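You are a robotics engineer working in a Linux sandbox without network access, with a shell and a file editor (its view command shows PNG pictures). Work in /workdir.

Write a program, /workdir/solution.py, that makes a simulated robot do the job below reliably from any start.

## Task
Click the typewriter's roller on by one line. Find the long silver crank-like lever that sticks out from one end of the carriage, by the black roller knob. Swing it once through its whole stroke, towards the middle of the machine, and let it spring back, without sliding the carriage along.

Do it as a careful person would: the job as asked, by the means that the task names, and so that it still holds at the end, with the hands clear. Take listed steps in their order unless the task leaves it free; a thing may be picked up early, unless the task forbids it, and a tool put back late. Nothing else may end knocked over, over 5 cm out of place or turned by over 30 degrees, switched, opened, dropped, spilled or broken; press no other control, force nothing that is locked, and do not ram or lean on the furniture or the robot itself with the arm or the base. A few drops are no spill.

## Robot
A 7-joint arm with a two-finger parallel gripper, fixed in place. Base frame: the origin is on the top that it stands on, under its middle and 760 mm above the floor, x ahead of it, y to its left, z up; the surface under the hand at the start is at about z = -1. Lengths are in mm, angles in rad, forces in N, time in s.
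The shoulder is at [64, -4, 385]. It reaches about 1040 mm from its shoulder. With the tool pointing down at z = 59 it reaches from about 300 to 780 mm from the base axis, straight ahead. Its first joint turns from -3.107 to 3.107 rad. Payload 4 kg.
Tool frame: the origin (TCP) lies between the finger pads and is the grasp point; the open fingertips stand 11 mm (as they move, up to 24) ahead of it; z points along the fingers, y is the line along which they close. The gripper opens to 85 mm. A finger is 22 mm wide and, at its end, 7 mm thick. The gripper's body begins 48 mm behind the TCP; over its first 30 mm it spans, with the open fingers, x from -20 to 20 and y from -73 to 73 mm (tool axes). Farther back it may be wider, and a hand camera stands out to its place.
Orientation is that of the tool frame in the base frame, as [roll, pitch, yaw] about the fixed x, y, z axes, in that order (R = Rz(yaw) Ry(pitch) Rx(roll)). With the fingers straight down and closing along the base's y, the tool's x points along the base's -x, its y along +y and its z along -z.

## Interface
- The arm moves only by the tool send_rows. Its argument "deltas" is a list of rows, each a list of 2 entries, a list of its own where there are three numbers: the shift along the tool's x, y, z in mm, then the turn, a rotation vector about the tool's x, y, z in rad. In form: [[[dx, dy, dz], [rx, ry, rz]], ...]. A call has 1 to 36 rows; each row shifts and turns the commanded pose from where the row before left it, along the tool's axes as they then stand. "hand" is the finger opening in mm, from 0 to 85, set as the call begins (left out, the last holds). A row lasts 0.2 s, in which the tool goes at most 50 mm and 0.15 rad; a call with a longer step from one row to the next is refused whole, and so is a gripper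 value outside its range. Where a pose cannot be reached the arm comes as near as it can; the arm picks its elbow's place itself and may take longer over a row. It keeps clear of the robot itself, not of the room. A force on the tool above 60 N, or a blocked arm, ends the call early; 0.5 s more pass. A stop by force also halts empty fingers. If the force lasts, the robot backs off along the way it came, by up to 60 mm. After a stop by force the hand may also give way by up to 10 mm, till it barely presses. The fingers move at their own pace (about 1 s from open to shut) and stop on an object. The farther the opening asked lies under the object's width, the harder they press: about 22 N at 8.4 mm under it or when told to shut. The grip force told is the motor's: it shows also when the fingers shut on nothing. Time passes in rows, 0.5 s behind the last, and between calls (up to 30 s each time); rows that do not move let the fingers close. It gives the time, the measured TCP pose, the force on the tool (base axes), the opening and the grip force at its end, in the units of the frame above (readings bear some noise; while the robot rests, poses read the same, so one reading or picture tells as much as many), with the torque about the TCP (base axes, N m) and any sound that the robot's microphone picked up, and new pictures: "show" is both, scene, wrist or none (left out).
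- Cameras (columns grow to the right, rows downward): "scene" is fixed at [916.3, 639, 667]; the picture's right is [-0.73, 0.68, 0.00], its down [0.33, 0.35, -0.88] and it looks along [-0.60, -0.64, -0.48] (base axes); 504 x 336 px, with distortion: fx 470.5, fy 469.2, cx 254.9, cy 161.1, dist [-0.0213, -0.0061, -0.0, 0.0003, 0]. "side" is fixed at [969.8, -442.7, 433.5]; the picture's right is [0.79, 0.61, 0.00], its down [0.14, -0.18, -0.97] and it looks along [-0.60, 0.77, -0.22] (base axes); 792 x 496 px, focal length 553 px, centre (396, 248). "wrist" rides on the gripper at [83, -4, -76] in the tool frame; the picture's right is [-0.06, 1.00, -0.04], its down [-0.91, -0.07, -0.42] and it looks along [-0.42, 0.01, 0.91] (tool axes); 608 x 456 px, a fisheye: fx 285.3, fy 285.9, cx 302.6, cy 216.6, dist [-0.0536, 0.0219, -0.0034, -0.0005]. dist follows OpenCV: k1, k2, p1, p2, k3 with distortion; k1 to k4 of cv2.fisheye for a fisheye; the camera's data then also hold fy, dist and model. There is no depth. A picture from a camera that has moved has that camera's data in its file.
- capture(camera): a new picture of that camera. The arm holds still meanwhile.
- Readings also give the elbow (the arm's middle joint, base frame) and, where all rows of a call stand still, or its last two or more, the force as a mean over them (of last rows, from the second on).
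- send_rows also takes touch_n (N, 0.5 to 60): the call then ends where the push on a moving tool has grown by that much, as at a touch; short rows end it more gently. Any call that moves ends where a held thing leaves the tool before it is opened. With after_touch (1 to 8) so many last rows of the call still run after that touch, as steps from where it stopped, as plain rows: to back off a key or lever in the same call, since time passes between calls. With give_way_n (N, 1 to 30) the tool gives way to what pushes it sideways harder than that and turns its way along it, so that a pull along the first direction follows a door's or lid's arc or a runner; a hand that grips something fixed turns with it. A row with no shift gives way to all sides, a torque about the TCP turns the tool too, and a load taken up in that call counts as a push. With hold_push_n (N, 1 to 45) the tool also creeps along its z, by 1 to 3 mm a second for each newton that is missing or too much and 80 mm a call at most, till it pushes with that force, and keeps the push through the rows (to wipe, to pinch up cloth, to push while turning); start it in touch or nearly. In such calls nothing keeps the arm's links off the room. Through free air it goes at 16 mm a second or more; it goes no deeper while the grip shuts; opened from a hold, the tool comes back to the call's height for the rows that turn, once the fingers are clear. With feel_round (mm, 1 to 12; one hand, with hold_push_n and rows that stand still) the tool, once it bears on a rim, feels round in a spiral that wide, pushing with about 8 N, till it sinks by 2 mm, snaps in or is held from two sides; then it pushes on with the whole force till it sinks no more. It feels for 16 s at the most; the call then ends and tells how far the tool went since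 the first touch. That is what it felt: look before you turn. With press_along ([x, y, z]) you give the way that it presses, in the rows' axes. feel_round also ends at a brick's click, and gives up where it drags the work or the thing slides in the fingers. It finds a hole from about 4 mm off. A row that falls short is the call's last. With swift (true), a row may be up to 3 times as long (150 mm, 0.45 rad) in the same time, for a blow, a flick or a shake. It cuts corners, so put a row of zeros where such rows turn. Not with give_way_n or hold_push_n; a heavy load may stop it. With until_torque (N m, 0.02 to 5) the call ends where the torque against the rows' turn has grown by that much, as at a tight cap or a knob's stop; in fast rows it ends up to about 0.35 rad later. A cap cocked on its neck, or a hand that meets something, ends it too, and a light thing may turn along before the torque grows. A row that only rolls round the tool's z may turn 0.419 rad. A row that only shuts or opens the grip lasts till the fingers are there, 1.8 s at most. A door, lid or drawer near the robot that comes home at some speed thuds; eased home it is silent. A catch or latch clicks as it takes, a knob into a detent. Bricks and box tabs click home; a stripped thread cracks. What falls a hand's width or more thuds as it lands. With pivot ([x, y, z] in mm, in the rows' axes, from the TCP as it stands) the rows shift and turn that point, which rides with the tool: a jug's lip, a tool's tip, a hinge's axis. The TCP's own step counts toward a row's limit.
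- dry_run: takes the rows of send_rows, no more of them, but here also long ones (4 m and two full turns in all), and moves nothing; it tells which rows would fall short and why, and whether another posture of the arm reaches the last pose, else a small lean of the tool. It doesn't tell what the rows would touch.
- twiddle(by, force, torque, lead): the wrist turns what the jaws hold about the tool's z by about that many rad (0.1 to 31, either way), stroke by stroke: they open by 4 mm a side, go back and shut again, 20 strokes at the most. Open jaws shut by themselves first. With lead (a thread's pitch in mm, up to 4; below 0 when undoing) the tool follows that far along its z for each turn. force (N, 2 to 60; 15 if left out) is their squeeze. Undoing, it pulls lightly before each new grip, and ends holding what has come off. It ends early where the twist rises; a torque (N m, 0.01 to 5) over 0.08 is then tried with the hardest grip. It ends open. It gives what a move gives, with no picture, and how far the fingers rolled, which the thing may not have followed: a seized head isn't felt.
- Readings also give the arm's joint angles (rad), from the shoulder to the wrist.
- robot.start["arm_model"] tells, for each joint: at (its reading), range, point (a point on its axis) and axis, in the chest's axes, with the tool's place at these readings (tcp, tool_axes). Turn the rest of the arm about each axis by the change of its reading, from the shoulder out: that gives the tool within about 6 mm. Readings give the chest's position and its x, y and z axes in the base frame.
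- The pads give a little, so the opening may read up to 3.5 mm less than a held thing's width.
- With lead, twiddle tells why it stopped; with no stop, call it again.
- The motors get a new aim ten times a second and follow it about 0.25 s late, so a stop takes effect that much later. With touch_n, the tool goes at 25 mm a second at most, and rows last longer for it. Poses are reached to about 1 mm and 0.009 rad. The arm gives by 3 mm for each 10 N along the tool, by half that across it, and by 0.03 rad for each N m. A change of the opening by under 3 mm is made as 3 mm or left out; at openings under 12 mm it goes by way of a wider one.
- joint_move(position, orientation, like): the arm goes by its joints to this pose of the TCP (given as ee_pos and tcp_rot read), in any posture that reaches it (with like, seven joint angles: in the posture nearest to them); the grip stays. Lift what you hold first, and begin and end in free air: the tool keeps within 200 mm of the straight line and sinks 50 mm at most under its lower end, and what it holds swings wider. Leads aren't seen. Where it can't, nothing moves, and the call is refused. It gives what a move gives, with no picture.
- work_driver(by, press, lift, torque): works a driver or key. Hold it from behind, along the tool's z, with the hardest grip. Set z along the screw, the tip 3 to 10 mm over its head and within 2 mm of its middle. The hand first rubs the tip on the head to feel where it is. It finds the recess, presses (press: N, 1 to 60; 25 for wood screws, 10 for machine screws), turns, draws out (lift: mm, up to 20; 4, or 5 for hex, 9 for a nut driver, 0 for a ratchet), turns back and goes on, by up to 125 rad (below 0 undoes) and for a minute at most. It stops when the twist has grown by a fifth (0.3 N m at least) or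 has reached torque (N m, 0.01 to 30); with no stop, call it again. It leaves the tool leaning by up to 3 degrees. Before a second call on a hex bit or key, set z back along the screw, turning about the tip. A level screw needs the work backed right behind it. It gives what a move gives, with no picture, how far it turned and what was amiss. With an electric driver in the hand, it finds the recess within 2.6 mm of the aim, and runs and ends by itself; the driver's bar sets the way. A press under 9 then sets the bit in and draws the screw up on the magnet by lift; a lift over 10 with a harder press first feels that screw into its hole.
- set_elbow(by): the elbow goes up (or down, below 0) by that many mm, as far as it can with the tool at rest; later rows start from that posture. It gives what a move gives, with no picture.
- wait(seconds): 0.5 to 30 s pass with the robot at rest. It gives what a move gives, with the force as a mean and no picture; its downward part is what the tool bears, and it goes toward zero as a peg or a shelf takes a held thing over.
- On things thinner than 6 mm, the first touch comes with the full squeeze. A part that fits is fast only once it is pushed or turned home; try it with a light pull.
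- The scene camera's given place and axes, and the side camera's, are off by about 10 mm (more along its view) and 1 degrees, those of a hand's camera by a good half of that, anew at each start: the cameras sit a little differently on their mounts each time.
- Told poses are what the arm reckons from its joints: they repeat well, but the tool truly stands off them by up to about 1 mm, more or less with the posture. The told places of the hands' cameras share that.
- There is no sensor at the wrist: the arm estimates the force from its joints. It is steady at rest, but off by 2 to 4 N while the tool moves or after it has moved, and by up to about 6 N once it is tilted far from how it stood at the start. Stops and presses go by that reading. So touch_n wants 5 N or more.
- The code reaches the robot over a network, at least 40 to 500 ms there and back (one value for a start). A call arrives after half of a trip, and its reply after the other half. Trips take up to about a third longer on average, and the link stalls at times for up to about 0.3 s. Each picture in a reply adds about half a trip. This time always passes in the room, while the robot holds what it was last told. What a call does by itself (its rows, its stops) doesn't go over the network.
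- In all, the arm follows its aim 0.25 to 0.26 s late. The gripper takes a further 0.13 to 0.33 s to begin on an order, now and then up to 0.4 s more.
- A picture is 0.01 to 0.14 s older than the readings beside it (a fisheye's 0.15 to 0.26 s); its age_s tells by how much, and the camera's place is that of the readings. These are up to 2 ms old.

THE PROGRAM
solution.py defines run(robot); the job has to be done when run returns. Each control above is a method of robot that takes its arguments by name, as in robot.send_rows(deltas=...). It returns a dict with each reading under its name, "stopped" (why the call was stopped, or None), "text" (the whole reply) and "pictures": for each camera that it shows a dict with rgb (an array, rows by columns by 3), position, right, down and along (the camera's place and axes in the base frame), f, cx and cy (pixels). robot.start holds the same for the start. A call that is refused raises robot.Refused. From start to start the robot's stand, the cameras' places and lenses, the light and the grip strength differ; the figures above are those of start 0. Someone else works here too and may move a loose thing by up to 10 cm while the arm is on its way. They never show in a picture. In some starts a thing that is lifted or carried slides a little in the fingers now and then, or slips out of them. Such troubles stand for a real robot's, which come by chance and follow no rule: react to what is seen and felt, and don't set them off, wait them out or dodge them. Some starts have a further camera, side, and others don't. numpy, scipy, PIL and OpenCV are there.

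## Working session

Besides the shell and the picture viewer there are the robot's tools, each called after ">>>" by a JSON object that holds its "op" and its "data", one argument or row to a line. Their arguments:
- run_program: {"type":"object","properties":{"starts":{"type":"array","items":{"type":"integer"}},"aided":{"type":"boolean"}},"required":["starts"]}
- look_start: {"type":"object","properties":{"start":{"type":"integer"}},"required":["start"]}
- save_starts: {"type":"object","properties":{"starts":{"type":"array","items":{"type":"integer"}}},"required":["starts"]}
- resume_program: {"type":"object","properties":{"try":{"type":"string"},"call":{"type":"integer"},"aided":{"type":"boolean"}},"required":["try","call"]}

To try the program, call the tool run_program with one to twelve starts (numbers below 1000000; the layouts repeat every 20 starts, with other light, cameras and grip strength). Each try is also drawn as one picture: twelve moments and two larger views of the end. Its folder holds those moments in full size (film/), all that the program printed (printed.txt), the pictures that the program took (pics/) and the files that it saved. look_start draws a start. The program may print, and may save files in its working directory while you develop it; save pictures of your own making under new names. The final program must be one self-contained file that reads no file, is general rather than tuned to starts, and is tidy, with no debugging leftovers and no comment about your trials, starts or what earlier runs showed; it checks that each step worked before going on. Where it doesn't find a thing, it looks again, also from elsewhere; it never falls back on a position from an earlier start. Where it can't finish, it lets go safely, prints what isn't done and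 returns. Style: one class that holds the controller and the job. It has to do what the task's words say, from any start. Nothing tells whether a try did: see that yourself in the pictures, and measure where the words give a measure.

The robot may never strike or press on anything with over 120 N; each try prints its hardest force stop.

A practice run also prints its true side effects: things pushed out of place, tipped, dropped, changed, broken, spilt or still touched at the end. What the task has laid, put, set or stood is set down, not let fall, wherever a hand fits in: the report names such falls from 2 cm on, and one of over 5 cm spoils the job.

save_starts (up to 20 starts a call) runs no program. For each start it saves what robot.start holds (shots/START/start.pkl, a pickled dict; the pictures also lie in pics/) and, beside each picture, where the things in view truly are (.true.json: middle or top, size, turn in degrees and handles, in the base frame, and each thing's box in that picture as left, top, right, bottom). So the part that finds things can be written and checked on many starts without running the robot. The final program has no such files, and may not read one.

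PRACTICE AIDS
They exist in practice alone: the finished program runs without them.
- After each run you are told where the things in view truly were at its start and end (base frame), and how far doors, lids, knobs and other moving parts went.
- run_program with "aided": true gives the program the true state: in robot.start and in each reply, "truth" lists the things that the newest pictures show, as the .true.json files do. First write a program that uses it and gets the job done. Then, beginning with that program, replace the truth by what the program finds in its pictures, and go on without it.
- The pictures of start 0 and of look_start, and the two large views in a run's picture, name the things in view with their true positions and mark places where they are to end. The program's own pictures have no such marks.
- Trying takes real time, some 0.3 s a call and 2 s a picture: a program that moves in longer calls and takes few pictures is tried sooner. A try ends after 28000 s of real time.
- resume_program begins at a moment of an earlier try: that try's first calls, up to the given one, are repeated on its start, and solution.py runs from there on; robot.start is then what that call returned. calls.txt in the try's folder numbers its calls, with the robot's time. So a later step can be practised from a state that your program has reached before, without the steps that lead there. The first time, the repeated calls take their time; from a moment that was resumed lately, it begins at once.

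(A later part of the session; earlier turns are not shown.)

```bash
cd /workdir; python3 -c "
import json,numpy as np
for s in [1,4,9,12,17,19,2,10]:
    t=json.load(open(f'shots/{s}/pics/000_scene.true.json'))['things']
    L=[x for x in t if 'lever' in x['name']][0];C=[x for x in t if x['name']=='carriage'][0]
    a=np.array(C['axis']);yaw=np.arctan2(a[1],a[0])
    R=np.array([[np.cos(yaw),np.sin(yaw),0],[-np.sin(yaw),np.cos(yaw),0],[0,0,1]])
    p=np.array(L['pivot'])
    print(s,'base',np.round(R@(-p)))
    if s in(1,19,2):
      for x in t: print('  ',np.round(R@(np.array(x.get('centre',x.get('top')))-p)),x)
"
python3 -c "
import pickle,numpy as np
from scipy.spatial.transform import Rotation as Ro
for s in range(20):
    d=pickle.load(open(f'shots/{s}/start.pkl','rb'))
    w=d['pictures']['wrist'];R=Ro.from_euler('xyz',d['tcp_rot']).as_matrix()
    print(s,np.round(R.T@(w['position']-d['ee_pos'])),np.round(R.T@w['along'],2),np.round(R.T@w['right'],2),w['f'],w['cx'],w['cy'],w['rgb'].shape,w['model'],d['joint angles'],d['pictures']['scene']['rgb'].shape,d['pictures']['scene']['f'])
"
```

```text
1 base [ 448. -484. -130.]
   [-28. -49.   5.] {'name': 'carriage return lever', 'centre': [454.0, 458.0, 135.0], 'handles': [[424.0, 479.0, 137.0]], 'moves': 'turns', 'axis': [0.0, 0.0, 1.0], 'pivot': [502.0, 428.0, 130.0], 'now': -0.0, 'shut_open': [0.0, 30.0], 'box': [295, 201, 319, 248]}
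   [142.  10. -35.] {'name': 'carriage', 'centre': [506.0, 286.0, 95.0], 'handles': [[484.0, 424.0, 116.0]], 'moves': 'slides', 'axis': [-0.04, -1.0, 0.0], 'now': -59.0, 'shut_open': [-102.0, 101.0], 'box': [192, 241, 323, 348]}
   [ -87. -257.  -91.] {'name': 'tumbler', 'centre': [249.0, 525.0, 39.0], 'size': [80.0, 78.0, 92.0], 'yaw': -128.0, 'tilt': 0, 'foot_top_z': [-7.0, 85.0], 'box': [237, 153, 270, 200]}
   [  97. -201.  -97.] {'name': 'wide shift key', 'centre': [297.0, 339.0, 33.0], 'handles': [[286.0, 338.0, 38.0]], 'moves': 'slides', 'axis': [0.0, 0.0, -1.0], 'now': -0.0, 'shut_open': [0.0, 13.0], 'box': [203, 229, 225, 248]}
   [  93. -152.  -74.] {'name': 'backspace key', 'centre': [346.0, 341.0, 56.0], 'handles': [[345.0, 342.0, 65.0]], 'moves': 'slides', 'axis': [0.0, 0.0, -1.0], 'now': -0.0, 'shut_open': [0.0, 13.0], 'box': [223, 238, 231, 246]}
   [  92. -181.  -91.] {'name': 'shift lock key', 'centre': [317.0, 343.0, 39.0], 'handles': [[310.0, 342.0, 47.0]], 'moves': 'slides', 'axis': [0.0, 0.0, -1.0], 'now': -0.0, 'shut_open': [0.0, 13.0], 'box': [213, 232, 226, 247]}
   [ 106. -169.  -84.] {'name': 'letter q key', 'centre': [329.0, 329.0, 46.0], 'handles': [[325.0, 329.0, 56.0]], 'moves': 'slides', 'axis': [0.0, 0.0, -1.0], 'now': -0.0, 'shut_open': [0.0, 13.0], 'box': [213, 238, 220, 246]}
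   [ 112. -184.  -91.] {'name': 'letter a key', 'centre': [314.0, 323.0, 39.0], 'handles': [[306.0, 323.0, 47.0]], 'moves': 'slides', 'axis': [0.0, 0.0, -1.0], 'now': -0.0, 'shut_open': [0.0, 13.0], 'box': [205, 237, 219, 252]}
   [ 115. -153.  -75.] {'name': 'two key', 'centre': [345.0, 319.0, 55.0], 'handles': [[343.0, 319.0, 65.0]], 'moves': 'slides', 'axis': [0.0, 0.0, -1.0], 'now': -0.0, 'shut_open': [0.0, 13.0], 'box': [215, 244, 223, 253]}
   [ 120. -197.  -98.] {'name': 'letter z key', 'centre': [300.0, 316.0, 32.0], 'handles': [[287.0, 317.0, 38.0]], 'moves': 'slides', 'axis': [0.0, 0.0, -1.0], 'now': -0.0, 'shut_open': [0.0, 13.0], 'box': [198, 236, 215, 256]}
   [ 125. -169.  -84.] {'name': 'letter w key', 'centre': [328.0, 310.0, 46.0], 'handles': [[324.0, 310.0, 56.0]], 'moves': 'slides', 'axis': [0.0, 0.0, -1.0], 'now': -0.0, 'shut_open': [0.0, 13.0], 'box': [206, 243, 215, 257]}
   [ 130. -184.  -91.] {'name': 'letter s key', 'centre': [313.0, 305.0, 39.0], 'handles': [[305.0, 304.0, 47.0]], 'moves': 'slides', 'axis': [0.0, 0.0, -1.0], 'now': -0.0, 'shut_open': [0.0, 13.0], 'box': [198, 241, 217, 263]}
   [ 134. -153.  -75.] {'name': 'three key', 'centre': [344.0, 300.0, 55.0], 'handles': [[343.0, 300.0, 65.0]], 'moves': 'slides', 'axis': [0.0, 0.0, -1.0], 'now': -0.0, 'shut_open': [0.0, 13.0], 'box': [209, 249, 216, 264]}
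   [ 138. -198.  -98.] {'name': 'letter x key', 'centre': [299.0, 298.0, 32.0], 'handles': [[286.0, 298.0, 38.0]], 'moves': 'slides', 'axis': [0.0, 0.0, -1.0], 'now': -0.0, 'shut_open': [0.0, 13.0], 'box': [192, 241, 200, 252]}
   [ 143. -168.  -84.] {'name': 'letter e key', 'centre': [328.0, 292.0, 46.0], 'handles': [[323.0, 292.0, 56.0]], 'moves': 'slides', 'axis': [0.0, 0.0, -1.0], 'now': -0.0, 'shut_open': [0.0, 13.0], 'box': [199, 248, 212, 267]}
   [ 149. -183.  -91.] {'name': 'letter d key', 'centre': [313.0, 286.0, 39.0], 'handles': [[305.0, 286.0, 47.0]], 'moves': 'slides', 'axis': [0.0, 0.0, -1.0], 'now': -0.0, 'shut_open': [0.0, 13.0], 'box': [192, 247, 206, 263]}
4 base [ 450. -468. -132.]
9 base [ 444. -502. -138.]
12 base [ 471. -497. -132.]
17 base [ 448. -522. -130.]
19 base [ 350. -494. -137.]
   [-30. -50.   5.] {'name': 'carriage return lever', 'centre': [-29.0, -584.0, 142.0], 'handles': [[6.0, -575.0, 144.0]], 'moves': 'turns', 'axis': [0.0, 0.0, 1.0], 'pivot': [-85.0, -600.0, 137.0], 'now': -0.0, 'shut_open': [0.0, 30.0], 'box': [322, 190, 372, 220]}
   [141.   8. -35.] {'name': 'carriage', 'centre': [-193.0, -509.0, 102.0], 'handles': [[-75.0, -584.0, 123.0]], 'moves': 'slides', 'axis': [-0.73, 0.69, 0.0], 'now': -59.0, 'shut_open': [-102.0, 101.0], 'box': [346, 218, 400, 339]}
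   [-103. -253.  -73.] {'name': 'desk calendar', 'centre': [164.0, -487.0, 64.0], 'size': [130.0, 84.0, 130.0], 'yaw': 122.0, 'tilt': 0, 'foot_top_z': [0.0, 129.0], 'box': [217, 145, 270, 231]}
   [-233. -238. -134.] {'name': 'pen', 'centre': [248.0, -587.0, 3.0], 'size': [133.0, 12.0, 10.0], 'yaw': -161.0, 'tilt': 0, 'foot_top_z': [-2.0, 8.0], 'box': [233, 144, 278, 168]}
2 base [ 438. -506. -136.]
   [-29. -50.   5.] {'name': 'carriage return lever', 'centre': [646.0, 91.0, 141.0], 'handles': [[633.0, 125.0, 143.0]], 'moves': 'turns', 'axis': [0.0, 0.0, 1.0], 'pivot': [668.0, 37.0, 136.0], 'now': -0.0, 'shut_open': [0.0, 30.0], 'box': [126, 297, 193, 314]}
   [142.   7. -35.] {'name': 'carriage', 'centre': [587.0, -80.0, 101.0], 'handles': [[651.0, 45.0, 122.0]], 'moves': 'slides', 'axis': [-0.61, -0.79, 0.0], 'now': -59.0, 'shut_open': [-102.0, 101.0], 'box': [62, 214, 154, 337]}
   [-133. -259.  -49.] {'name': 'paperback', 'centre': [544.0, 301.0, 87.0], 'size': [28.0, 112.0, 178.0], 'yaw': -23.0, 'tilt': 0, 'foot_top_z': [-2.0, 176.0], 'box': [274, 256, 343, 347]}
10 base [ 454. -448. -137.]
0 [ 83.  -5. -77.] [-0.42  0.01  0.91] [-0.06  1.   -0.04] 285.3 302.6 216.6 (456, 608, 3) fisheye [0.86, 0.243, 0.073, 1.321, -0.017, 1.578, 2.353] (336, 504, 3) 470.5
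1 [ 80.  -5. -79.] [-0.5  -0.04  0.86] [-0.06  1.    0.02] 265.5 315.9 217.0 (456, 608, 3) fisheye [1.358, 0.332, -0.059, 1.407, 0.019, 1.401, 1.724] (336, 504, 3) 420.4
2 [ 77.  -7. -75.] [-0.43 -0.05  0.9 ] [0.06 1.   0.08] 288.7 309.7 223.2 (456, 608, 3) fisheye [1.012, 0.276, -0.03, 1.419, 0.007, 1.447, 2.1] (336, 504, 3) 456.7
3 [ 82.   6. -79.] [-0.45  0.04  0.89] [ 0.08  1.   -0.01] 271.5 306.2 228.8 (456, 608, 3) fisheye [0.56, 0.258, -0.227, 1.473, 0.058, 1.417, 2.353] (336, 504, 3) 456.7
4 [ 80.   2. -70.] [-0.48  0.04  0.88] [ 0.08  1.   -0.01] 288.1 322.2 230.9 (456, 608, 3) fisheye [0.101, 0.246, 0.684, 1.503, -0.155, 1.449, -2.553] (336, 504, 3) 450.9
5 [ 85.  -5. -78.] [-0.37  0.03  0.93] [0.08 1.   0.  ] 283.7 286.5 220.3 (456, 608, 3) fisheye [-1.646, 0.155, 0.068, 1.492, -0.01, 1.496, -1.429] (336, 504, 3) 465.9
6 [ 80.   2. -78.] [-0.39 -0.04  0.92] [-0.01  1.    0.03] 275.5 314.1 222.9 (456, 608, 3) fisheye [0.358, 0.213, 0.892, 1.461, -0.164, 1.545, -2.615] (336, 504, 3) 443.1
7 [ 77.  -4. -78.] [-0.38  0.05  0.92] [-0.05  1.   -0.07] 269.2 285.8 223.1 (456, 608, 3) fisheye [-1.63, 0.162, 0.079, 1.59, -0.012, 1.388, -1.435] (336, 504, 3) 397.1
8 [ 80.  -3. -81.] [-0.38  0.    0.93] [0.07 1.   0.02] 282.6 307.6 224.7 (456, 608, 3) fisheye [0.934, 0.265, -0.033, 1.408, 0.009, 1.468, 2.175] (336, 504, 3) 456.7
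9 [ 86.  -1. -80.] [-0.35 -0.05  0.93] [-0.06  1.    0.03] 292.1 300.8 231.1 (456, 608, 3) fisheye [1.096, 0.29, -0.056, 1.395, 0.016, 1.457, 1.99] (336, 504, 3) 421.0
10 [ 81.  -3. -76.] [-0.45 -0.07  0.89] [-0.03  1.    0.06] 275.8 306.6 234.0 (456, 608, 3) fisheye [-0.23, 0.227, 0.417, 1.405, -0.093, 1.531, -2.499] (336, 504, 3) 413.9
11 [ 83.  -1. -77.] [-0.49  0.02  0.87] [ 0.03  1.   -0.01] 276.6 305.9 228.8 (456, 608, 3) fisheye [-0.347, 0.014, 0.108, 1.543, -0.002, 1.585, -2.686] (336, 504, 3) 385.1
12 [ 78.  -2. -79.] [-0.51  0.02  0.86] [0.09 1.   0.03] 288.2 300.0 216.9 (456, 608, 3) fisheye [0.74, 0.457, -0.024, 1.21, 0.01, 1.473, 2.379] (336, 504, 3) 470.5
13 [ 74.   2. -76.] [-0.5   0.04  0.86] [-0.02  1.   -0.06] 277.4 303.8 220.3 (456, 608, 3) fisheye [-2.002, 0.215, 0.063, 1.532, -0.014, 1.395, -1.077] (336, 504, 3) 443.1
14 [ 75.   2. -76.] [-0.46  0.03  0.89] [-0.02  1.   -0.04] 270.2 301.6 227.6 (456, 608, 3) fisheye [0.941, 0.059, -0.007, 1.593, 0.0, 1.491, 2.194] (336, 504, 3) 461.3
15 [ 77.   0. -80.] [-0.43  0.02  0.9 ] [-0.03  1.   -0.03] 261.8 317.5 223.4 (456, 608, 3) fisheye [-0.251, 0.234, 0.492, 1.375, -0.11, 1.559, -2.407] (336, 504, 3) 419.9
16 [ 78.  -2. -77.] [-0.47  0.02  0.88] [-0.02  1.   -0.04] 280.4 315.7 224.7 (456, 608, 3) fisheye [2.094, -0.759, 1.415, 1.597, 0.752, 1.658, 2.487] (336, 504, 3) 452.2
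17 [ 81.  -5. -81.] [-0.4  -0.04  0.92] [0.07 1.   0.07] 280.4 296.6 219.5 (456, 608, 3) fisheye [1.145, 0.307, -0.066, 1.464, 0.021, 1.37, 1.93] (336, 504, 3) 397.2
18 [ 77.   3. -79.] [-0.37  0.01  0.93] [0.09 1.   0.03] 282.0 303.2 231.1 (456, 608, 3) fisheye [-1.763, 0.169, 0.065, 1.424, -0.01, 1.548, -1.314] (336, 504, 3) 456.7
19 [ 80.  -1. -76.] [-0.36  0.02  0.93] [-0.05  1.   -0.04] 277.5 316.0 221.0 (456, 608, 3) fisheye [-1.031, 0.297, 0.059, 1.529, -0.017, 1.316, -2.051] (336, 504, 3) 465.9
```

>>> {"op": "look_start", "data": {
  "start": 13
}}

```text
t: 0.0
ee_pos: [-123.4, -355.3, 431.0]
tcp_rot: [3.142, 0.0, 3.141]
wrist_force: [0.0, 0.0, 0.0]
moment: [0.0, 0.0, 0.0]
gripper_width: 85.1
gripper_force: 0.0
joint angles: [-2.002, 0.215, 0.063, 1.532, -0.014, 1.395, -1.077]
elbow: [17.0, -80.0, 795.9]
chest position: [-0.1, 0.1, 384.7]
chest axes: [[1.0, 0.0001, 0.0], [-0.0001, 1.0, 0.0], [0.0, 0.0, 1.0]]
pictures: runs/002_start13/pics/000_scene.png, runs/002_start13/pics/000_wrist.png, runs/002_start13/pics/000_side.png
```

```bash
cd /workdir; python3 -c "
import pickle,cv2,json,numpy as np
ims=[]
for s,cam in [(0,'side'),(1,'side'),(13,'side'),(7,'side'),(9,'side'),(17,'side'),(3,'side'),(10,'side'),(13,'wrist'),(7,'wrist'),(18,'wrist'),(12,'wrist')]:
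    d=pickle.load(open(f'shots/{s}/start.pkl','rb'))
    t=json.load(open(f'shots/{s}/pics/000_{cam}.true.json'))['things']
    b=[x for x in t if 'lever' in x['name']][0]['box']
    cx,cy=(b[0]+b[2])//2,(b[1]+b[3])//2
    im=cv2.getRectSubPix(d['pictures'][cam]['rgb'][:,:,::-1].copy(),(150,120),(cx,cy))
    ims.append(cv2.resize(im,None,fx=3,fy=3,interpolation=cv2.INTER_CUBIC))
cv2.imwrite('w/a.png',np.vstack([np.hstack(ims[i*4:i*4+4]) for i in range(3)]))
"
```

```text
(no output)
```

View /workdir/w/a.png

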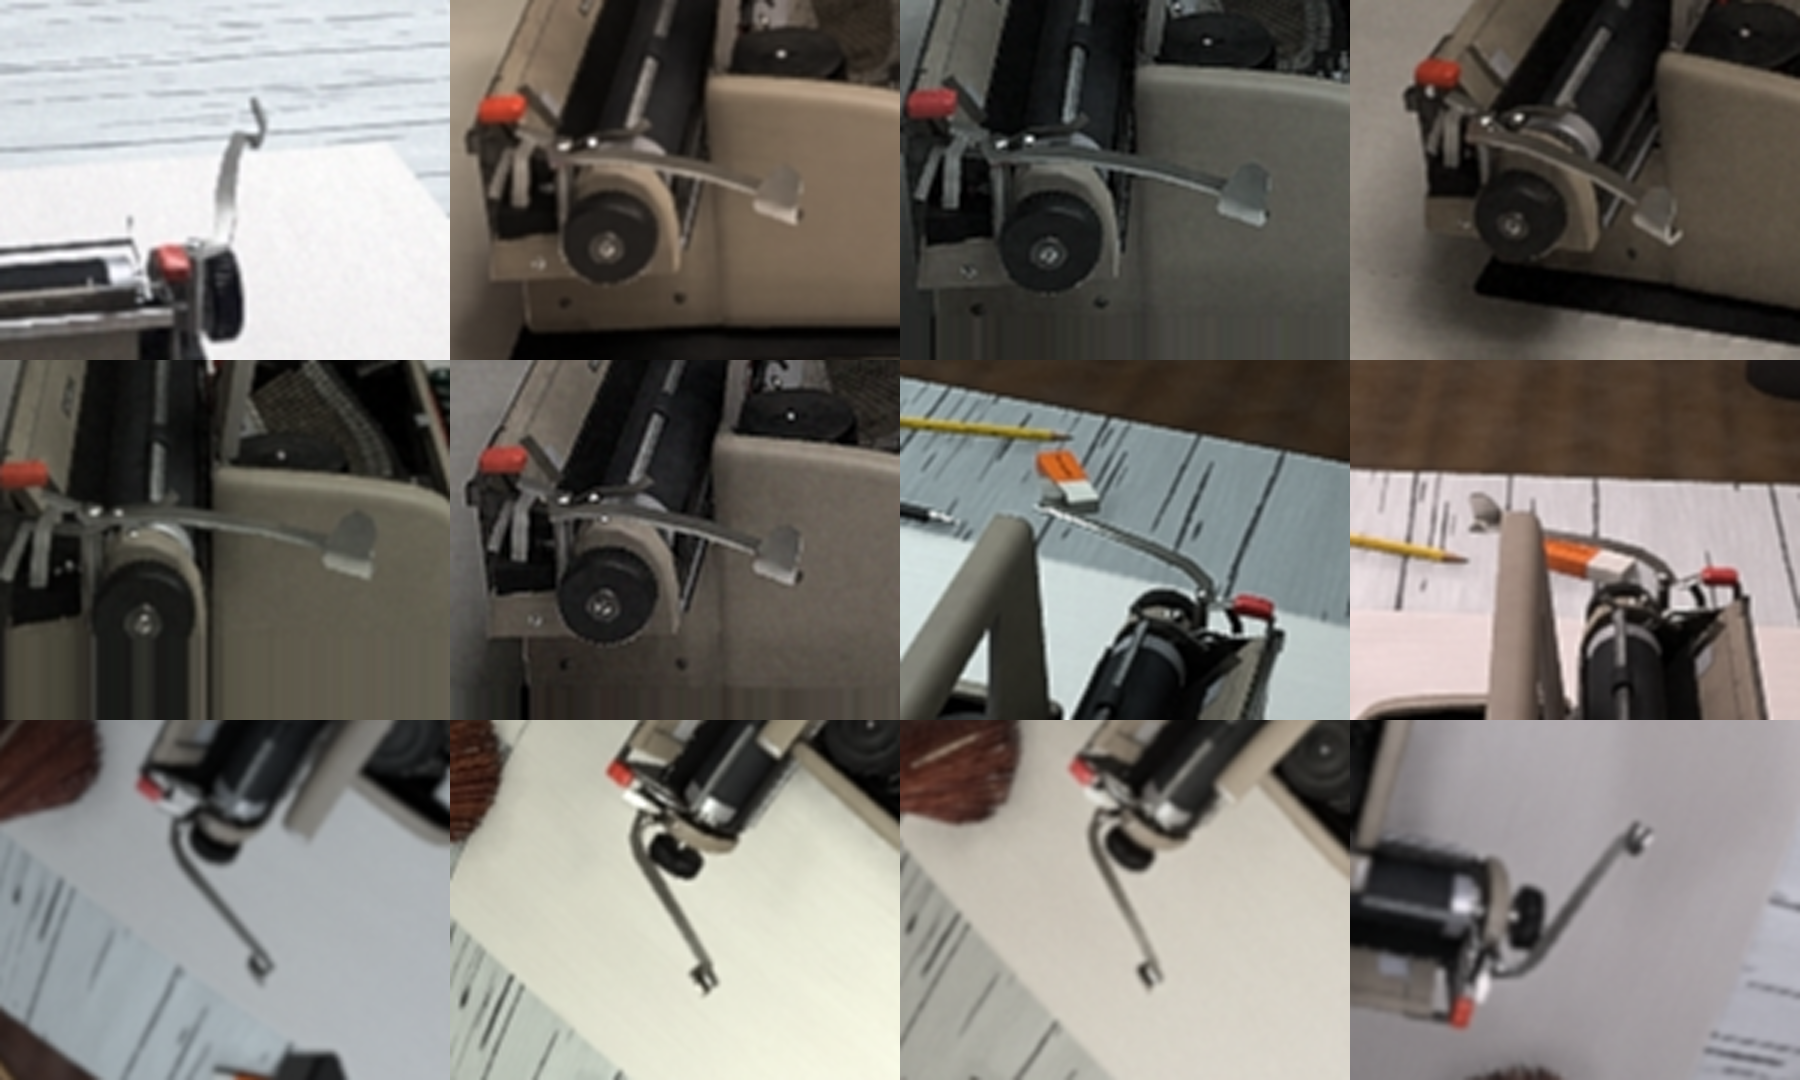

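```bash
cd /workdir; cat > w/base.py <<'E'
import numpy as np, pickle
from scipy.spatial.transform import Rotation as Rot
def rz(a): return Rot.from_euler('z',a).as_matrix()
def down(yaw): return rz(yaw)@np.diag([1.,-1,-1])
def wrap(a): return (a+np.pi)%(2*np.pi)-np.pi
class Arm:
    def __init__(s,robot):
        s.r=robot; s.last=robot.start; s.log=[]
        s.p=np.array(s.last['ee_pos'],float); s.R=Rot.from_euler('xyz',s.last['tcp_rot']).as_matrix()
    def keep(s,tag):
        d={k:v for k,v in s.last.items()}; d['tag']=tag; d['cmd']=(s.p.copy(),s.R.copy()); s.log.append(d)
    def save(s): pickle.dump(s.log,open('log.pkl','wb'))
    def joint(s,p,yaw):
        az=np.arctan2(p[1],p[0]-60)
        R=down(yaw)
        s.last=s.r.joint_move(position=list(map(float,p)),orientation=Rot.from_matrix(R).as_euler('xyz').tolist(),like=[float(az),0.4,0,1.3,0,1.4,float(wrap(yaw-az))])
        s.p=np.array(p,float); s.R=R
    def move(s,p,R=None,step=40,turn=0.14,still=0,**kw):
        R=s.R if R is None else R; p=np.array(p,float)
        rv=Rot.from_matrix(s.R.T@R).as_rotvec()
        n=int(max(1,np.ceil(np.linalg.norm(p-s.p)/step),np.ceil(np.linalg.norm(rv)/turn)))
        rows=[];Rc=s.R
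        for i in range(n):
            rows.append([(Rc.T@(p-s.p)/n).tolist(),(rv/n).tolist()]); Rc=Rc@Rot.from_rotvec(rv/n).as_matrix()
        rows+=[[[0,0,0],[0,0,0]]]*still
        s.last=s.r.send_rows(deltas=rows,**kw); s.p=p; s.R=R
        if s.last['stopped']: print('STOPPED',s.last['stopped'])
        return s.last
def truth(d):
    t=d['truth']
    if isinstance(t,dict): t=t.get('things',t)
    L=[x for x in t if 'return lever' in x['name']];C=[x for x in t if x['name']=='carriage']
    return (L[0] if L else None),(C[0] if C else None)
E
cat > w/exp1.py <<'E'
def run(robot):
    a=Arm(robot); a.keep('start')
    print(robot.start['truth'])
    L,C=truth(robot.start)
    yaw=np.arctan2(C['axis'][1],C['axis'][0]); P=np.array(L['pivot']); T=lambda q:P+rz(yaw)@np.array(q,float)
    try:
        a.joint(T([120,-120,300]),yaw+np.pi/2); print(a.last['text'])
        a.move(a.p,still=2,show='wrist');a.keep('over'); print(a.last['text'])
        for q in [(40,-90,180),(-60,-80,110),(-110,-80,90),(-10,-80,110),(-60,-130,90),(-60,-40,90)]:
            a.move(T(q),still=2,show='wrist');a.keep('v'); print(q,a.last['ee_pos']-a.p,a.last['wrist_force'])
        a.move(T((-70,-80,90)),hand=0,still=6,show='wrist');a.keep('closed');print(a.last['text'])
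        def pose(th,z):
            th=np.radians(th)
            return T(rz(th)@np.array([-48,-80.5,z])),down(yaw+np.radians(90)+th)
        a.move(*pose(-16,90),still=2,show='wrist');a.keep('above')
        a.move(*pose(-16,20),step=10,still=2,show='wrist',touch_n=6);a.keep('down')
        for th in [-10,-8,-6,-4,-2,0,4,8,12,16,18,20,21,22,23,24,25,26,27,28,29,30,24,16,8,0,-8,-16]:
            r=a.move(*pose(th,20),step=3,still=3,show='wrist');a.keep('push%d'%th)
            L,C=truth(r)
            print(th,r['t'],np.round(rz(-yaw)@(r['ee_pos']-a.p),1),np.round(rz(-yaw)@r['wrist_force'],1),r['moment'],L and L['now'],L and L['handles'],C and C['now'],[l for l in r['text'].split('\n') if 'sound' in l or 'heard' in l])
            if th in(-10,20):
                print(r['text'])
                a.last=robot.capture(camera='side');a.keep('side');a.last=robot.capture(camera='scene');a.keep('scene')
        a.move(*pose(-16,120),still=2,show='wrist');a.keep('end')
    finally: a.save()
E
cat w/base.py w/exp1.py > solution.py
```

```text
(no output)
```

>>> {"op": "run_program", "data": {
  "starts": [0],
  "aided": true
}}

```text
start 0: the program ran to its end; ended at 81 s after 44 calls; force stops 0; side effects: none; picture: runs/003_start0/film.png
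truly, at the start (base frame, mm): carriage return lever middle [667.0, 69.0, 142.0], turned to -0.0 degrees (shut 0.0, open 30.0); carriage middle [592.0, -95.0, 103.0], slid to -59.0 (shut -102.0, open 101.0)
truly, at the end (base frame, mm): carriage return lever middle [626.0, 33.0, 142.0], turned to -0.0 degrees (shut 0.0, open 30.0); carriage middle [553.0, -132.0, 102.0], slid to -8.2 (shut -102.0, open 101.0); line spacing lever middle [630.0, -24.0, 129.0], turned to 0.0 degrees (shut 0.0, open 28.0); carriage release lever middle [649.0, -35.0, 131.0], turned to -0.0 degrees (shut 0.0, open 16.0); line start margin stop middle [653.0, -50.0, 144.0], slid to 0.0 (shut 0.0, open 51.0); paper guide middle [625.0, -66.0, 129.0], slid to 12.0 (shut 0.0, open 30.0); thin ribbon spool middle [556.0, -19.0, 112.0], turned to 0.0 degrees (shut 0.0, open 360.0); touch control lever middle [526.0, 18.0, 95.0], slid to 9.0 (shut 0.0, open 40.0); thin spool ribbon middle [544.0, -66.0, 106.0], turned to -0.0 degrees (shut 0.0, open 10.0); backspace key middle [502.0, 51.0, 63.0], slid to -0.0 (shut 0.0, open 13.0); ribbon cover lid middle [503.0, -96.0, 175.0], turned to 88.5 degrees (shut 0.0, open 89.0); two key middle [487.0, 35.0, 63.0], slid to -0.0 (shut 0.0, open 13.0); letter q key middle [481.0, 53.0, 54.0], slid to -0.0 (shut 0.0, open 13.0); shift lock key middle [481.0, 72.0, 47.0], slid to -0.0 (shut 0.0, open 13.0); three key middle [474.0, 22.0, 63.0], slid to -0.0 (shut 0.0, open 13.0); paper bail middle [530.0, -116.0, 131.0], turned to -0.0 degrees (shut 0.0, open 70.0)
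truly, parts that move: carriage return lever turns from 0 (shut) to 30 (open) degrees: -0 at the start, -0 to 4.9 on the way, -0 at the end; carriage slides from -102 (shut) to 101 (open) mm: -59 at the start, -59 to -6.5 on the way, -8.2 at the end; ribbon cover lid turns from 0 (shut) to 89 (open) degrees: 88.2 at the start, 88.2 to 88.5 on the way, 88.5 at the end; paper bail turns from 0 (shut) to 70 (open) degrees: -0 at the start, -0 to -0 on the way, -0 at the end; thin ribbon spool turns from 0 (shut) to 360 (open) degrees: -0 at the start, -0 to -0 on the way, 0 at the end; thin spool ribbon turns from 0 (shut) to 10 (open) degrees: -0 at the start, -0 to -0 on the way, -0 at the end; platen knob turns from 0 (shut) to 360 (open) degrees: 0 at the start, 0 to 1.3 on the way, 1.3 at the end; line start margin stop slides from 0 (shut) to 51 (open) mm: 0 at the start, 0 to 0 on the way, 0 at the end
 [-2.5  2.3  2.8] [-0.2  5.5  4.3] [0.72, -0.19, -0.11] 4.1 [[638.0, 91.0, 145.0]] -42.8 []
12 45.0 [-2.3  2.9  2.8] [0.1 4.6 3.6] [0.57, -0.31, -0.16] 4.2 [[633.0, 86.0, 145.0]] -36.1 []
16 46.9 [-2.5  2.7  2.9] [-1.3  5.1  2.3] [0.44, -0.13, -0.17] 4.7 [[628.0, 82.0, 145.0]] -30.8 []
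18 48.5 [-2.8  2.4  3. ] [-1.5  4.5  2.7] [0.51, -0.05, -0.16] 4.9 [[625.0, 80.0, 145.0]] -28.2 []
20 50.2 [-2.3  2.6  2.8] [-3.2  4.1  3.4] [0.31, -0.04, -0.15] 4.2 [[623.0, 77.0, 145.0]] -23.6 []
t: 50.2
ee_pos: [631.6, 89.9, 160.8]
tcp_rot: [-3.14, -0.007, -0.407]
wrist_force: [5.2, -0.5, 3.4]
mean force: [5.18, -0.32, 3.31]
moment: [0.31, -0.04, -0.15]
gripper_width: 0.0
gripper_force: 14.8
joint angles: [0.115, 0.876, -0.075, 1.323, 0.075, 0.939, -0.614]
elbow: [381.9, 31.8, 654.0]
joints allow a turn about the tool's z of: [3.142, -4.363]
chest position: [0.0, -0.0, 385.0]
chest axes: [[1.0, 0.0, 0.0], [0.0, 1.0, 0.0], [0.0, 0.0, 1.0]]
21 52.0 [-2.8  2.3  2.8] [-3.   3.6  2.9] [0.21, -0.05, -0.18] 4.2 [[622.0, 77.0, 145.0]] -22.6 []
22 53.5 [-2.8  2.2  2.8] [-3.4  3.9  2.9] [0.29, 0.08, -0.17] 4.1 [[620.0, 75.0, 145.0]] -20.8 []
23 55.1 [-2.5  1.7  2.9] [-2.9  4.2  2.4] [0.36, -0.07, -0.12] 4.2 [[619.0, 74.0, 145.0]] -19.3 []
24 56.5 [-2.7  1.7  2.8] [-2.8  3.   2.4] [0.31, -0.06, -0.17] 4.0 [[618.0, 73.0, 145.0]] -17.6 []
25 58.0 [-2.7  2.1  2.9] [-2.3  1.7  2.2] [0.33, -0.22, -0.17] 3.2 [[617.0, 72.0, 145.0]] -15.0 []
26 59.5 [-2.8  1.5  2.8] [-3.   2.8  1.9] [0.26, -0.14, -0.14] 3.4 [[616.0, 71.0, 145.0]] -13.8 []
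27 60.9 [-3.2  1.8  2.9] [-2.6  1.9  3.2] [0.28, -0.17, -0.14] 2.7 [[615.0, 70.0, 145.0]] -11.7 []
28 62.4 [-3.2  1.8  2.7] [-3.4  1.2  2.3] [0.15, -0.13, -0.2] 2.6 [[614.0, 69.0, 145.0]] -10.1 []
29 63.9 [-3.2  1.6  2.8] [-3.1  1.8  2.7] [0.2, -0.09, -0.19] 2.1 [[613.0, 67.0, 145.0]] -7.8 []
30 65.4 [-3.5  1.5  2.7] [-2.9  0.7  2.8] [0.13, -0.22, -0.22] 2.1 [[612.0, 66.0, 145.0]] -6.5 []
24 67.5 [-0.1  0.7 -0.4] [ 1.7  0.9 -0.1] [0.41, -0.05, -0.03] -0.0 [[616.0, 68.0, 145.0]] -8.2 []
16 69.7 [-0.4  0.6  0.1] [2.1 0.3 0.6] [0.3, -0.13, -0.21] -0.0 [[616.0, 68.0, 145.0]] -8.2 []
8 72.0 [-0.5  0.4 -0.1] [1.9 0.2 0.3] [0.22, -0.2, -0.04] -0.0 [[616.0, 68.0, 145.0]] -8.2 []
0 74.3 [-0.7  0.7 -0.1] [ 2.   1.5 -0.7] [0.44, -0.07, -0.14] -0.0 [[616.0, 68.0, 145.0]] -8.2 []
-8 76.5 [-0.4 -0.1 -0.1] [1.3 2.2 0.6] [0.51, 0.14, -0.19] -0.0 [[616.0, 68.0, 145.0]] -8.2 []
-16 78.8 [-0.2  0.4 -0.1] [3.  1.2 2.4] [0.49, -0.36, -0.26] -0.0 [[616.0, 68.0, 145.0]] -8.2 []
```

```bash
cd /workdir; ls runs/003_start0 runs/003_start0/pics; cut -c1-250 runs/003_start0/printed.txt | head -120
```

```text
runs/003_start0:
calls.txt
film
film.png
log.pkl
pics
printed.txt
solution.py

runs/003_start0/pics:
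000_scene.json
000_scene.png
000_side.json
000_side.png
000_wrist.json
000_wrist.png
003_wrist.json
003_wrist.png
004_wrist.json
004_wrist.png
005_wrist.json
005_wrist.png
006_wrist.json
006_wrist.png
008_wrist.json
008_wrist.png
009_wrist.json
009_wrist.png
010_wrist.json
010_wrist.png
011_wrist.json
011_wrist.png
013_wrist.json
013_wrist.png
014_wrist.json
014_wrist.png
016_wrist.json
016_wrist.png
017_side.json
017_side.png
018_scene.json
018_scene.png
019_wrist.json
019_wrist.png
020_wrist.json
020_wrist.png
021_wrist.json
021_wrist.png
023_wrist.json
023_wrist.png
024_wrist.json
024_wrist.png
025_wrist.json
025_wrist.png
027_wrist.json
027_wrist.png
028_wrist.json
028_wrist.png
029_wrist.json
029_wrist.png
031_wrist.json
031_wrist.png
032_wrist.json
032_wrist.png
033_side.json
033_side.png
034_scene.json
034_scene.png
035_wrist.json
035_wrist.png
036_wrist.json
036_wrist.png
037_wrist.json
037_wrist.png
038_wrist.json
038_wrist.png
040_wrist.json
040_wrist.png
041_wrist.json
041_wrist.png
042_wrist.json
042_wrist.png
043_wrist.json
043_wrist.png
045_wrist.json
045_wrist.png
046_wrist.json
046_wrist.png
047_wrist.json
047_wrist.png
049_wrist.json
049_wrist.png
050_wrist.json
050_wrist.png
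051_wrist.json
051_wrist.png
053_wrist.json
053_wrist.png
054_wrist.json
054_wrist.png
055_wrist.json
055_wrist.png
[{'name': 'carriage return lever', 'centre': [667.0, 69.0, 142.0], 'handles': [[658.0, 104.0, 145.0]], 'moves': 'turns', 'axis': [0.0, 0.0, 1.0], 'pivot': [683.0, 14.0, 138.0], 'now': -0.0, 'shut_open': [0.0, 30.0]}, {'name': 'carriage', 'centre': [5
t: 9.8
ee_pos: [513.1, 9.1, 438.1]
tcp_rot: [-3.14, 0.003, -0.756]
wrist_force: [-0.7, -0.9, 0.7]
moment: [0.3, -0.04, -0.09]
gripper_width: 85.1
gripper_force: 0.0
joint angles: [0.047, 0.34, 0.049, 1.339, -0.021, 1.464, -0.756]
elbow: [201.0, 1.0, 781.1]
chest position: [0.0, -0.0, 385.0]
chest axes: [[1.0, 0.0, 0.0], [0.0, 1.0, 0.0], [0.0, 0.0, 1.0]]
t: 11.0
ee_pos: [513.1, 9.2, 438.1]
tcp_rot: [-3.14, 0.003, -0.756]
wrist_force: [-0.7, -1.0, 0.7]
mean force: [-0.61, -0.92, 0.68]
moment: [0.29, -0.04, -0.1]
gripper_width: 85.1
gripper_force: 0.0
joint angles: [0.047, 0.34, 0.049, 1.339, -0.021, 1.464, -0.754]
elbow: [201.0, 1.0, 781.1]
joints allow a turn about the tool's z of: [2.443, -4.712]
chest position: [0.0, -0.0, 385.0]
chest axes: [[1.0, 0.0, 0.0], [0.0, 1.0, 0.0], [0.0, 0.0, 1.0]]
(40, -90, 180) [-0.4170371  0.1470581 -0.3      ] [-2.3, -2.7, -0.5]
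(-60, -80, 110) [-0.17598747  0.04251525 -0.3       ] [0.6, -1.7, 0.5]
(-110, -80, 90) [-0.32177761  0.20566481  0.1       ] [-2.6, -0.5, 1.6]
(-10, -80, 110) [-0.13019733 -0.22063431  0.5       ] [-0.2, 0.3, 1.1]
(-60, -130, 90) [-0.13913703 -0.10327489  0.4       ] [0.4, -2.1, 1.1]
(-60, -40, 90) [-0.24546782  0.11914736  0.5       ] [-0.9, -1.0, 2.0]
t: 23.2
ee_pos: [673.1, 119.5, 228.1]
tcp_rot: [-3.14, -0.003, -0.757]
wrist_force: [-1.1, -1.5, 0.7]
mean force: [-1.21, -1.46, 0.51]
moment: [0.33, -0.22, -0.18]
gripper_width: 0.0
gripper_force: 14.8
joint angles: [0.206, 0.897, 0.035, 1.03, -0.026, 1.213, -0.932]
elbow: [383.1, 62.2, 647.0]
joints allow a turn about the tool's z of: [2.443, -4.538]
chest position: [0.0, -0.0, 385.0]
chest axes: [[1.0, 0.0, 0.0], [0.0, 1.0, 0.0], [0.0, 0.0, 1.0]]
-10 30.6 [-0.2  0.2  0. ] [ 0.6 -1.4 -1.2] [0.02, -0.14, -0.18] -0.0 [[658.0, 104.0, 145.0]] -59.0 []
t: 30.6
ee_pos: [673.8, 107.2, 158.0]
tcp_rot: [-3.14, 0.002, -0.93]
wrist_force: [-1.4, 0.5, -1.2]
mean force: [-1.41, 0.45, -1.28]
moment: [0.02, -0.14, -0.18]
gripper_width: 0.0
gripper_force: 14.3
joint angles: [0.192, 0.976, 0.051, 1.105, -0.049, 1.063, -1.07]
elbow: [403.2, 60.9, 621.0]
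joints allow a turn about the tool's z of: [2.443, -4.712]
chest position: [0.0, -0.0, 385.0]
chest axes: [[1.0, 0.0, 0.0], [0.0, 1.0, 0.0], [0.0, 0.0, 1.0]]
-8 32.7 [-1.7  0.2  0.9] [-2.2  0.7 -1.2] [0.08, -0.17, -0.2] -0.0 [[658.0, 104.0, 145.0]] -59.0 []
-6 34.4 [-2.2  1.   1.3] [-2.8  1.5 -1.2] [0.22, -0.16, -0.12] 0.8 [[655.0, 103.0, 145.0]] -58.0 []
-4 36.0 [-2.4  1.6  1.8] [-3.   2.7  1.5] [0.31, -0.01, -0.15] 1.1 [[653.0, 102.0, 145.0]] -56.0 []
-2 37.7 [-1.7  2.2  1.8] [-3.1  2.7  0.8] [0.21, 0.0, -0.29] 1.9 [[650.0, 100.0, 145.0]] -54.1 []
0 39.4 [-1.7  2.   2. ] [-1.9  4.2  2. ] [0.43, -0.15, -0.19] 2.9 [[647.0, 98.0, 145.0]] -52.7 []
4 41.2 [-1.5  2.5  2.4] [-1.1  4.6  1.4] [0.54, -0.14, -0.13] 3.7 [[642.0, 94.0, 145.0]] -47.6 []
8 43.1 [-2.5  2.3  2.8] [-0.2  5.5  4.3] [0.72, -0.19, -0.11] 4.1 [[638.0, 91.0, 145.0]] -42.8 []
12 45.0 [-2.3  2.9  2.8] [0.1 4.6 3.6] [0.57, -0.31, -0.16] 4.2 [[633.0, 86.0, 145.0]] -36.1 []
16 46.9 [-2.5  2.7  2.9] [-1.3  5.1  2.3] [0.44, -0.13, -0.17] 4.7 [[628.0, 82.0, 145.0]] -30.8 []
18 48.5 [-2.8  2.4  3. ] [-1.5  4.5  2.7] [0.51, -0.05, -0.16] 4.9 [[625.0, 80.0, 145.0]] -28.2 []
20 50.2 [-2.3  2.6  2.8] [-3.2  4.1  3.4] [0.31, -0.04, -0.15] 4.2 [[623.0, 77.0, 145.0]] -23.6 []
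t: 50.2
ee_pos: [631.6, 89.9, 160.8]
tcp_rot: [-3.14, -0.007, -0.407]
wrist_force: [5.2, -0.5, 3.4]
mean force: [5.18, -0.32, 3.31]
moment: [0.31, -0.04, -0.15]
gripper_width: 0.0
gripper_force: 14.8
joint angles: [0.115, 0.876, -0.075, 1.323, 0.075, 0.939, -0.614]
elbow: [381.9, 31.8, 654.0]
joints allow a turn about the tool's z of: [3.142, -4.363]
chest position: [0.0, -0.0, 385.0]
chest axes: [[1.0, 0.0, 0.0], [0.0, 1.0, 0.0], [0.0, 0.0, 1.0]]
21 52.0 [-2.8  2.3  2.8] [-3.   3.6  2.9] [0.21, -0.05, -0.18] 4.2 [[622.0, 77.0, 145.0]] -22.6 []
22 53.5 [-2.8  2.2  2.8] [-3.4  3.9  2.9] [0.29, 0.08, -0.17] 4.1 [[620.0, 75.0, 145.0]] -20.8 []
23 55.1 [-2.5  1.7  2.9] [-2.9  4.2  2.4] [0.36, -0.07, -0.12] 4.2 [[619.0, 74.0, 145.0]] -19.3 []
24 56.5 [-2.7  1.7  2.8] [-2.8  3.   2.4] [0.31, -0.06, -0.17] 4.0 [[618.0, 73.0, 145.0]] -17.6 []
25 58.0 [-2.7  2.1  2.9] [-2.3  1.7  2.2] [0.33, -0.22, -0.17] 3.2 [[617.0, 72.0, 145.0]] -15.0 []
26 59.5 [-2.8  1.5  2.8] [-3.   2.8  1.9] [0.26, -0.14, -0.14] 3.4 [[616.0, 71.0, 145.0]] -13.8 []
27 60.9 [-3.2  1.8  2.9] [-2.6  1.9  3.2] [0.28, -0.17, -0.14] 2.7 [[615.0, 70.0, 145.0]] -11.7 []
28 62.4 [-3.2  1.8  2.7] [-3.4  1.2  2.3] [0.15, -0.13, -0.2] 2.6 [[614.0, 69.0, 145.0]] -10.1 []
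29 63.9 [-3.2  1.6  2.8] [-3.1  1.8  2.7] [0.2, -0.09, -0.19] 2.1 [[613.0, 67.0, 145.0]] -7.8 []
30 65.4 [-3.5  1.5  2.7] [-2.9  0.7  2.8] [0.13, -0.22, -0.22] 2.1 [[612.0, 66.0, 145.0]] -6.5 []
24 67.5 [-0.1  0.7 -0.4] [ 1.7  0.9 -0.1] [0.41, -0.05, -0.03] -0.0 [[616.0, 68.0, 145.0]] -8.2 []
16 69.7 [-0.4  0.6  0.1] [2.1 0.3 0.6] [0.3, -0.13, -0.21] -0.0 [[616.0, 68.0, 145.0]] -8.2 []
8 72.0 [-0.5  0.4 -0.1] [1.9 0.2 0.3] [0.22, -0.2, -0.04] -0.0 [[616.0, 68.0, 145.0]] -8.2 []
0 74.3 [-0.7  0.7 -0.1] [ 2.   1.5 -0.7] [0.44, -0.07, -0.14] -0.0 [[616.0, 68.0, 145.0]] -8.2 []
-8 76.5 [-0.4 -0.1 -0.1] [1.3 2.2 0.6] [0.51, 0.14, -0.19] -0.0 [[616.0, 68.0, 145.0]] -8.2 []
-16 78.8 [-0.2  0.4 -0.1] [3.  1.2 2.4] [0.49, -0.36, -0.26] -0.0 [[616.0, 68.0, 145.0]] -8.2 []
```

View /workdir/runs/003_start0/film.png

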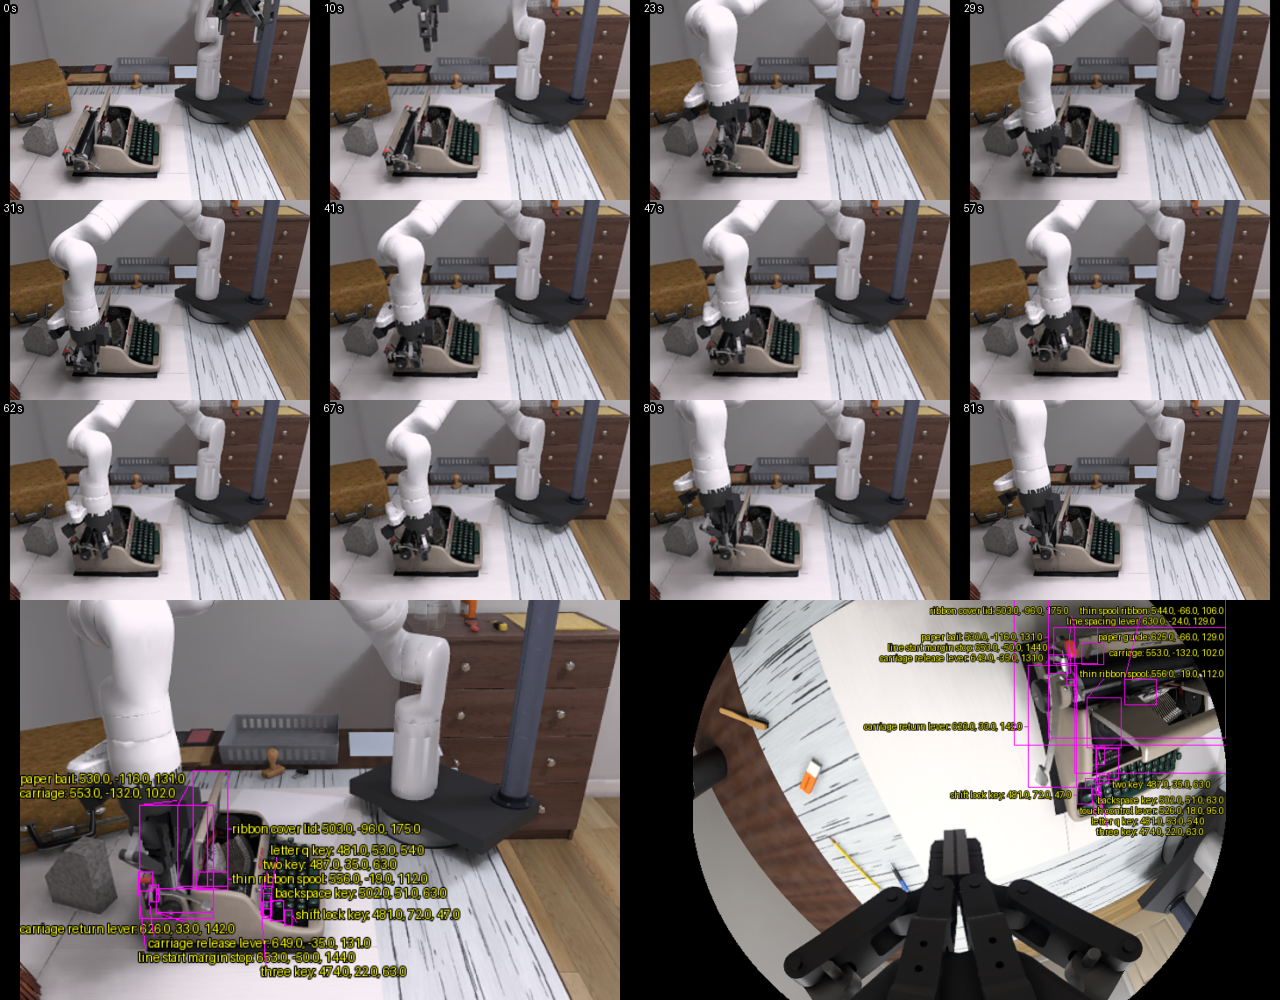

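```bash
cd /workdir; cat > w/mont.py <<'E'
import pickle,cv2,sys,numpy as np
log=pickle.load(open(sys.argv[1]+'/log.pkl','rb'))
if len(sys.argv)==2:
    for i,d in enumerate(log): print(i,d['tag'],list(d['pictures']),end='; ')
    sys.exit()
ims=[]
for i in map(int,sys.argv[2:]):
    for c,p in log[i]['pictures'].items():
        im=p['rgb'][:,:,::-1].copy()
        if im.shape[:2]!=(456,608): im=cv2.resize(im,(608,456))
        cv2.putText(im,f"{i} {log[i]['tag']}",(5,20),0,0.6,(0,255,255),2); ims.append(im)
while len(ims)%3: ims.append(ims[0]*0)
cv2.imwrite('w/a.png',np.vstack([np.hstack(ims[i:i+3]) for i in range(0,len(ims),3)]))
E
python3 w/mont.py runs/003_start0; python3 w/mont.py runs/003_start0 1 2 3 4 5 6 7 10 15
```

```text
0 start ['scene', 'wrist', 'side']; 1 over ['wrist']; 2 v ['wrist']; 3 v ['wrist']; 4 v ['wrist']; 5 v ['wrist']; 6 v ['wrist']; 7 v ['wrist']; 8 closed ['wrist']; 9 above ['wrist']; 10 down ['wrist']; 11 push-10 ['wrist']; 12 side ['side']; 13 scene ['scene']; 14 push-8 ['wrist']; 15 push-6 ['wrist']; 16 push-4 ['wrist']; 17 push-2 ['wrist']; 18 push0 ['wrist']; 19 push4 ['wrist']; 20 push8 ['wrist']; 21 push12 ['wrist']; 22 push16 ['wrist']; 23 push18 ['wrist']; 24 push20 ['wrist']; 25 side ['side']; 26 scene ['scene']; 27 push21 ['wrist']; 28 push22 ['wrist']; 29 push23 ['wrist']; 30 push24 ['wrist']; 31 push25 ['wrist']; 32 push26 ['wrist']; 33 push27 ['wrist']; 34 push28 ['wrist']; 35 push29 ['wrist']; 36 push30 ['wrist']; 37 push24 ['wrist']; 38 push16 ['wrist']; 39 push8 ['wrist']; 40 push0 ['wrist']; 41 push-8 ['wrist']; 42 push-16 ['wrist']; 43 end ['wrist']; 
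```

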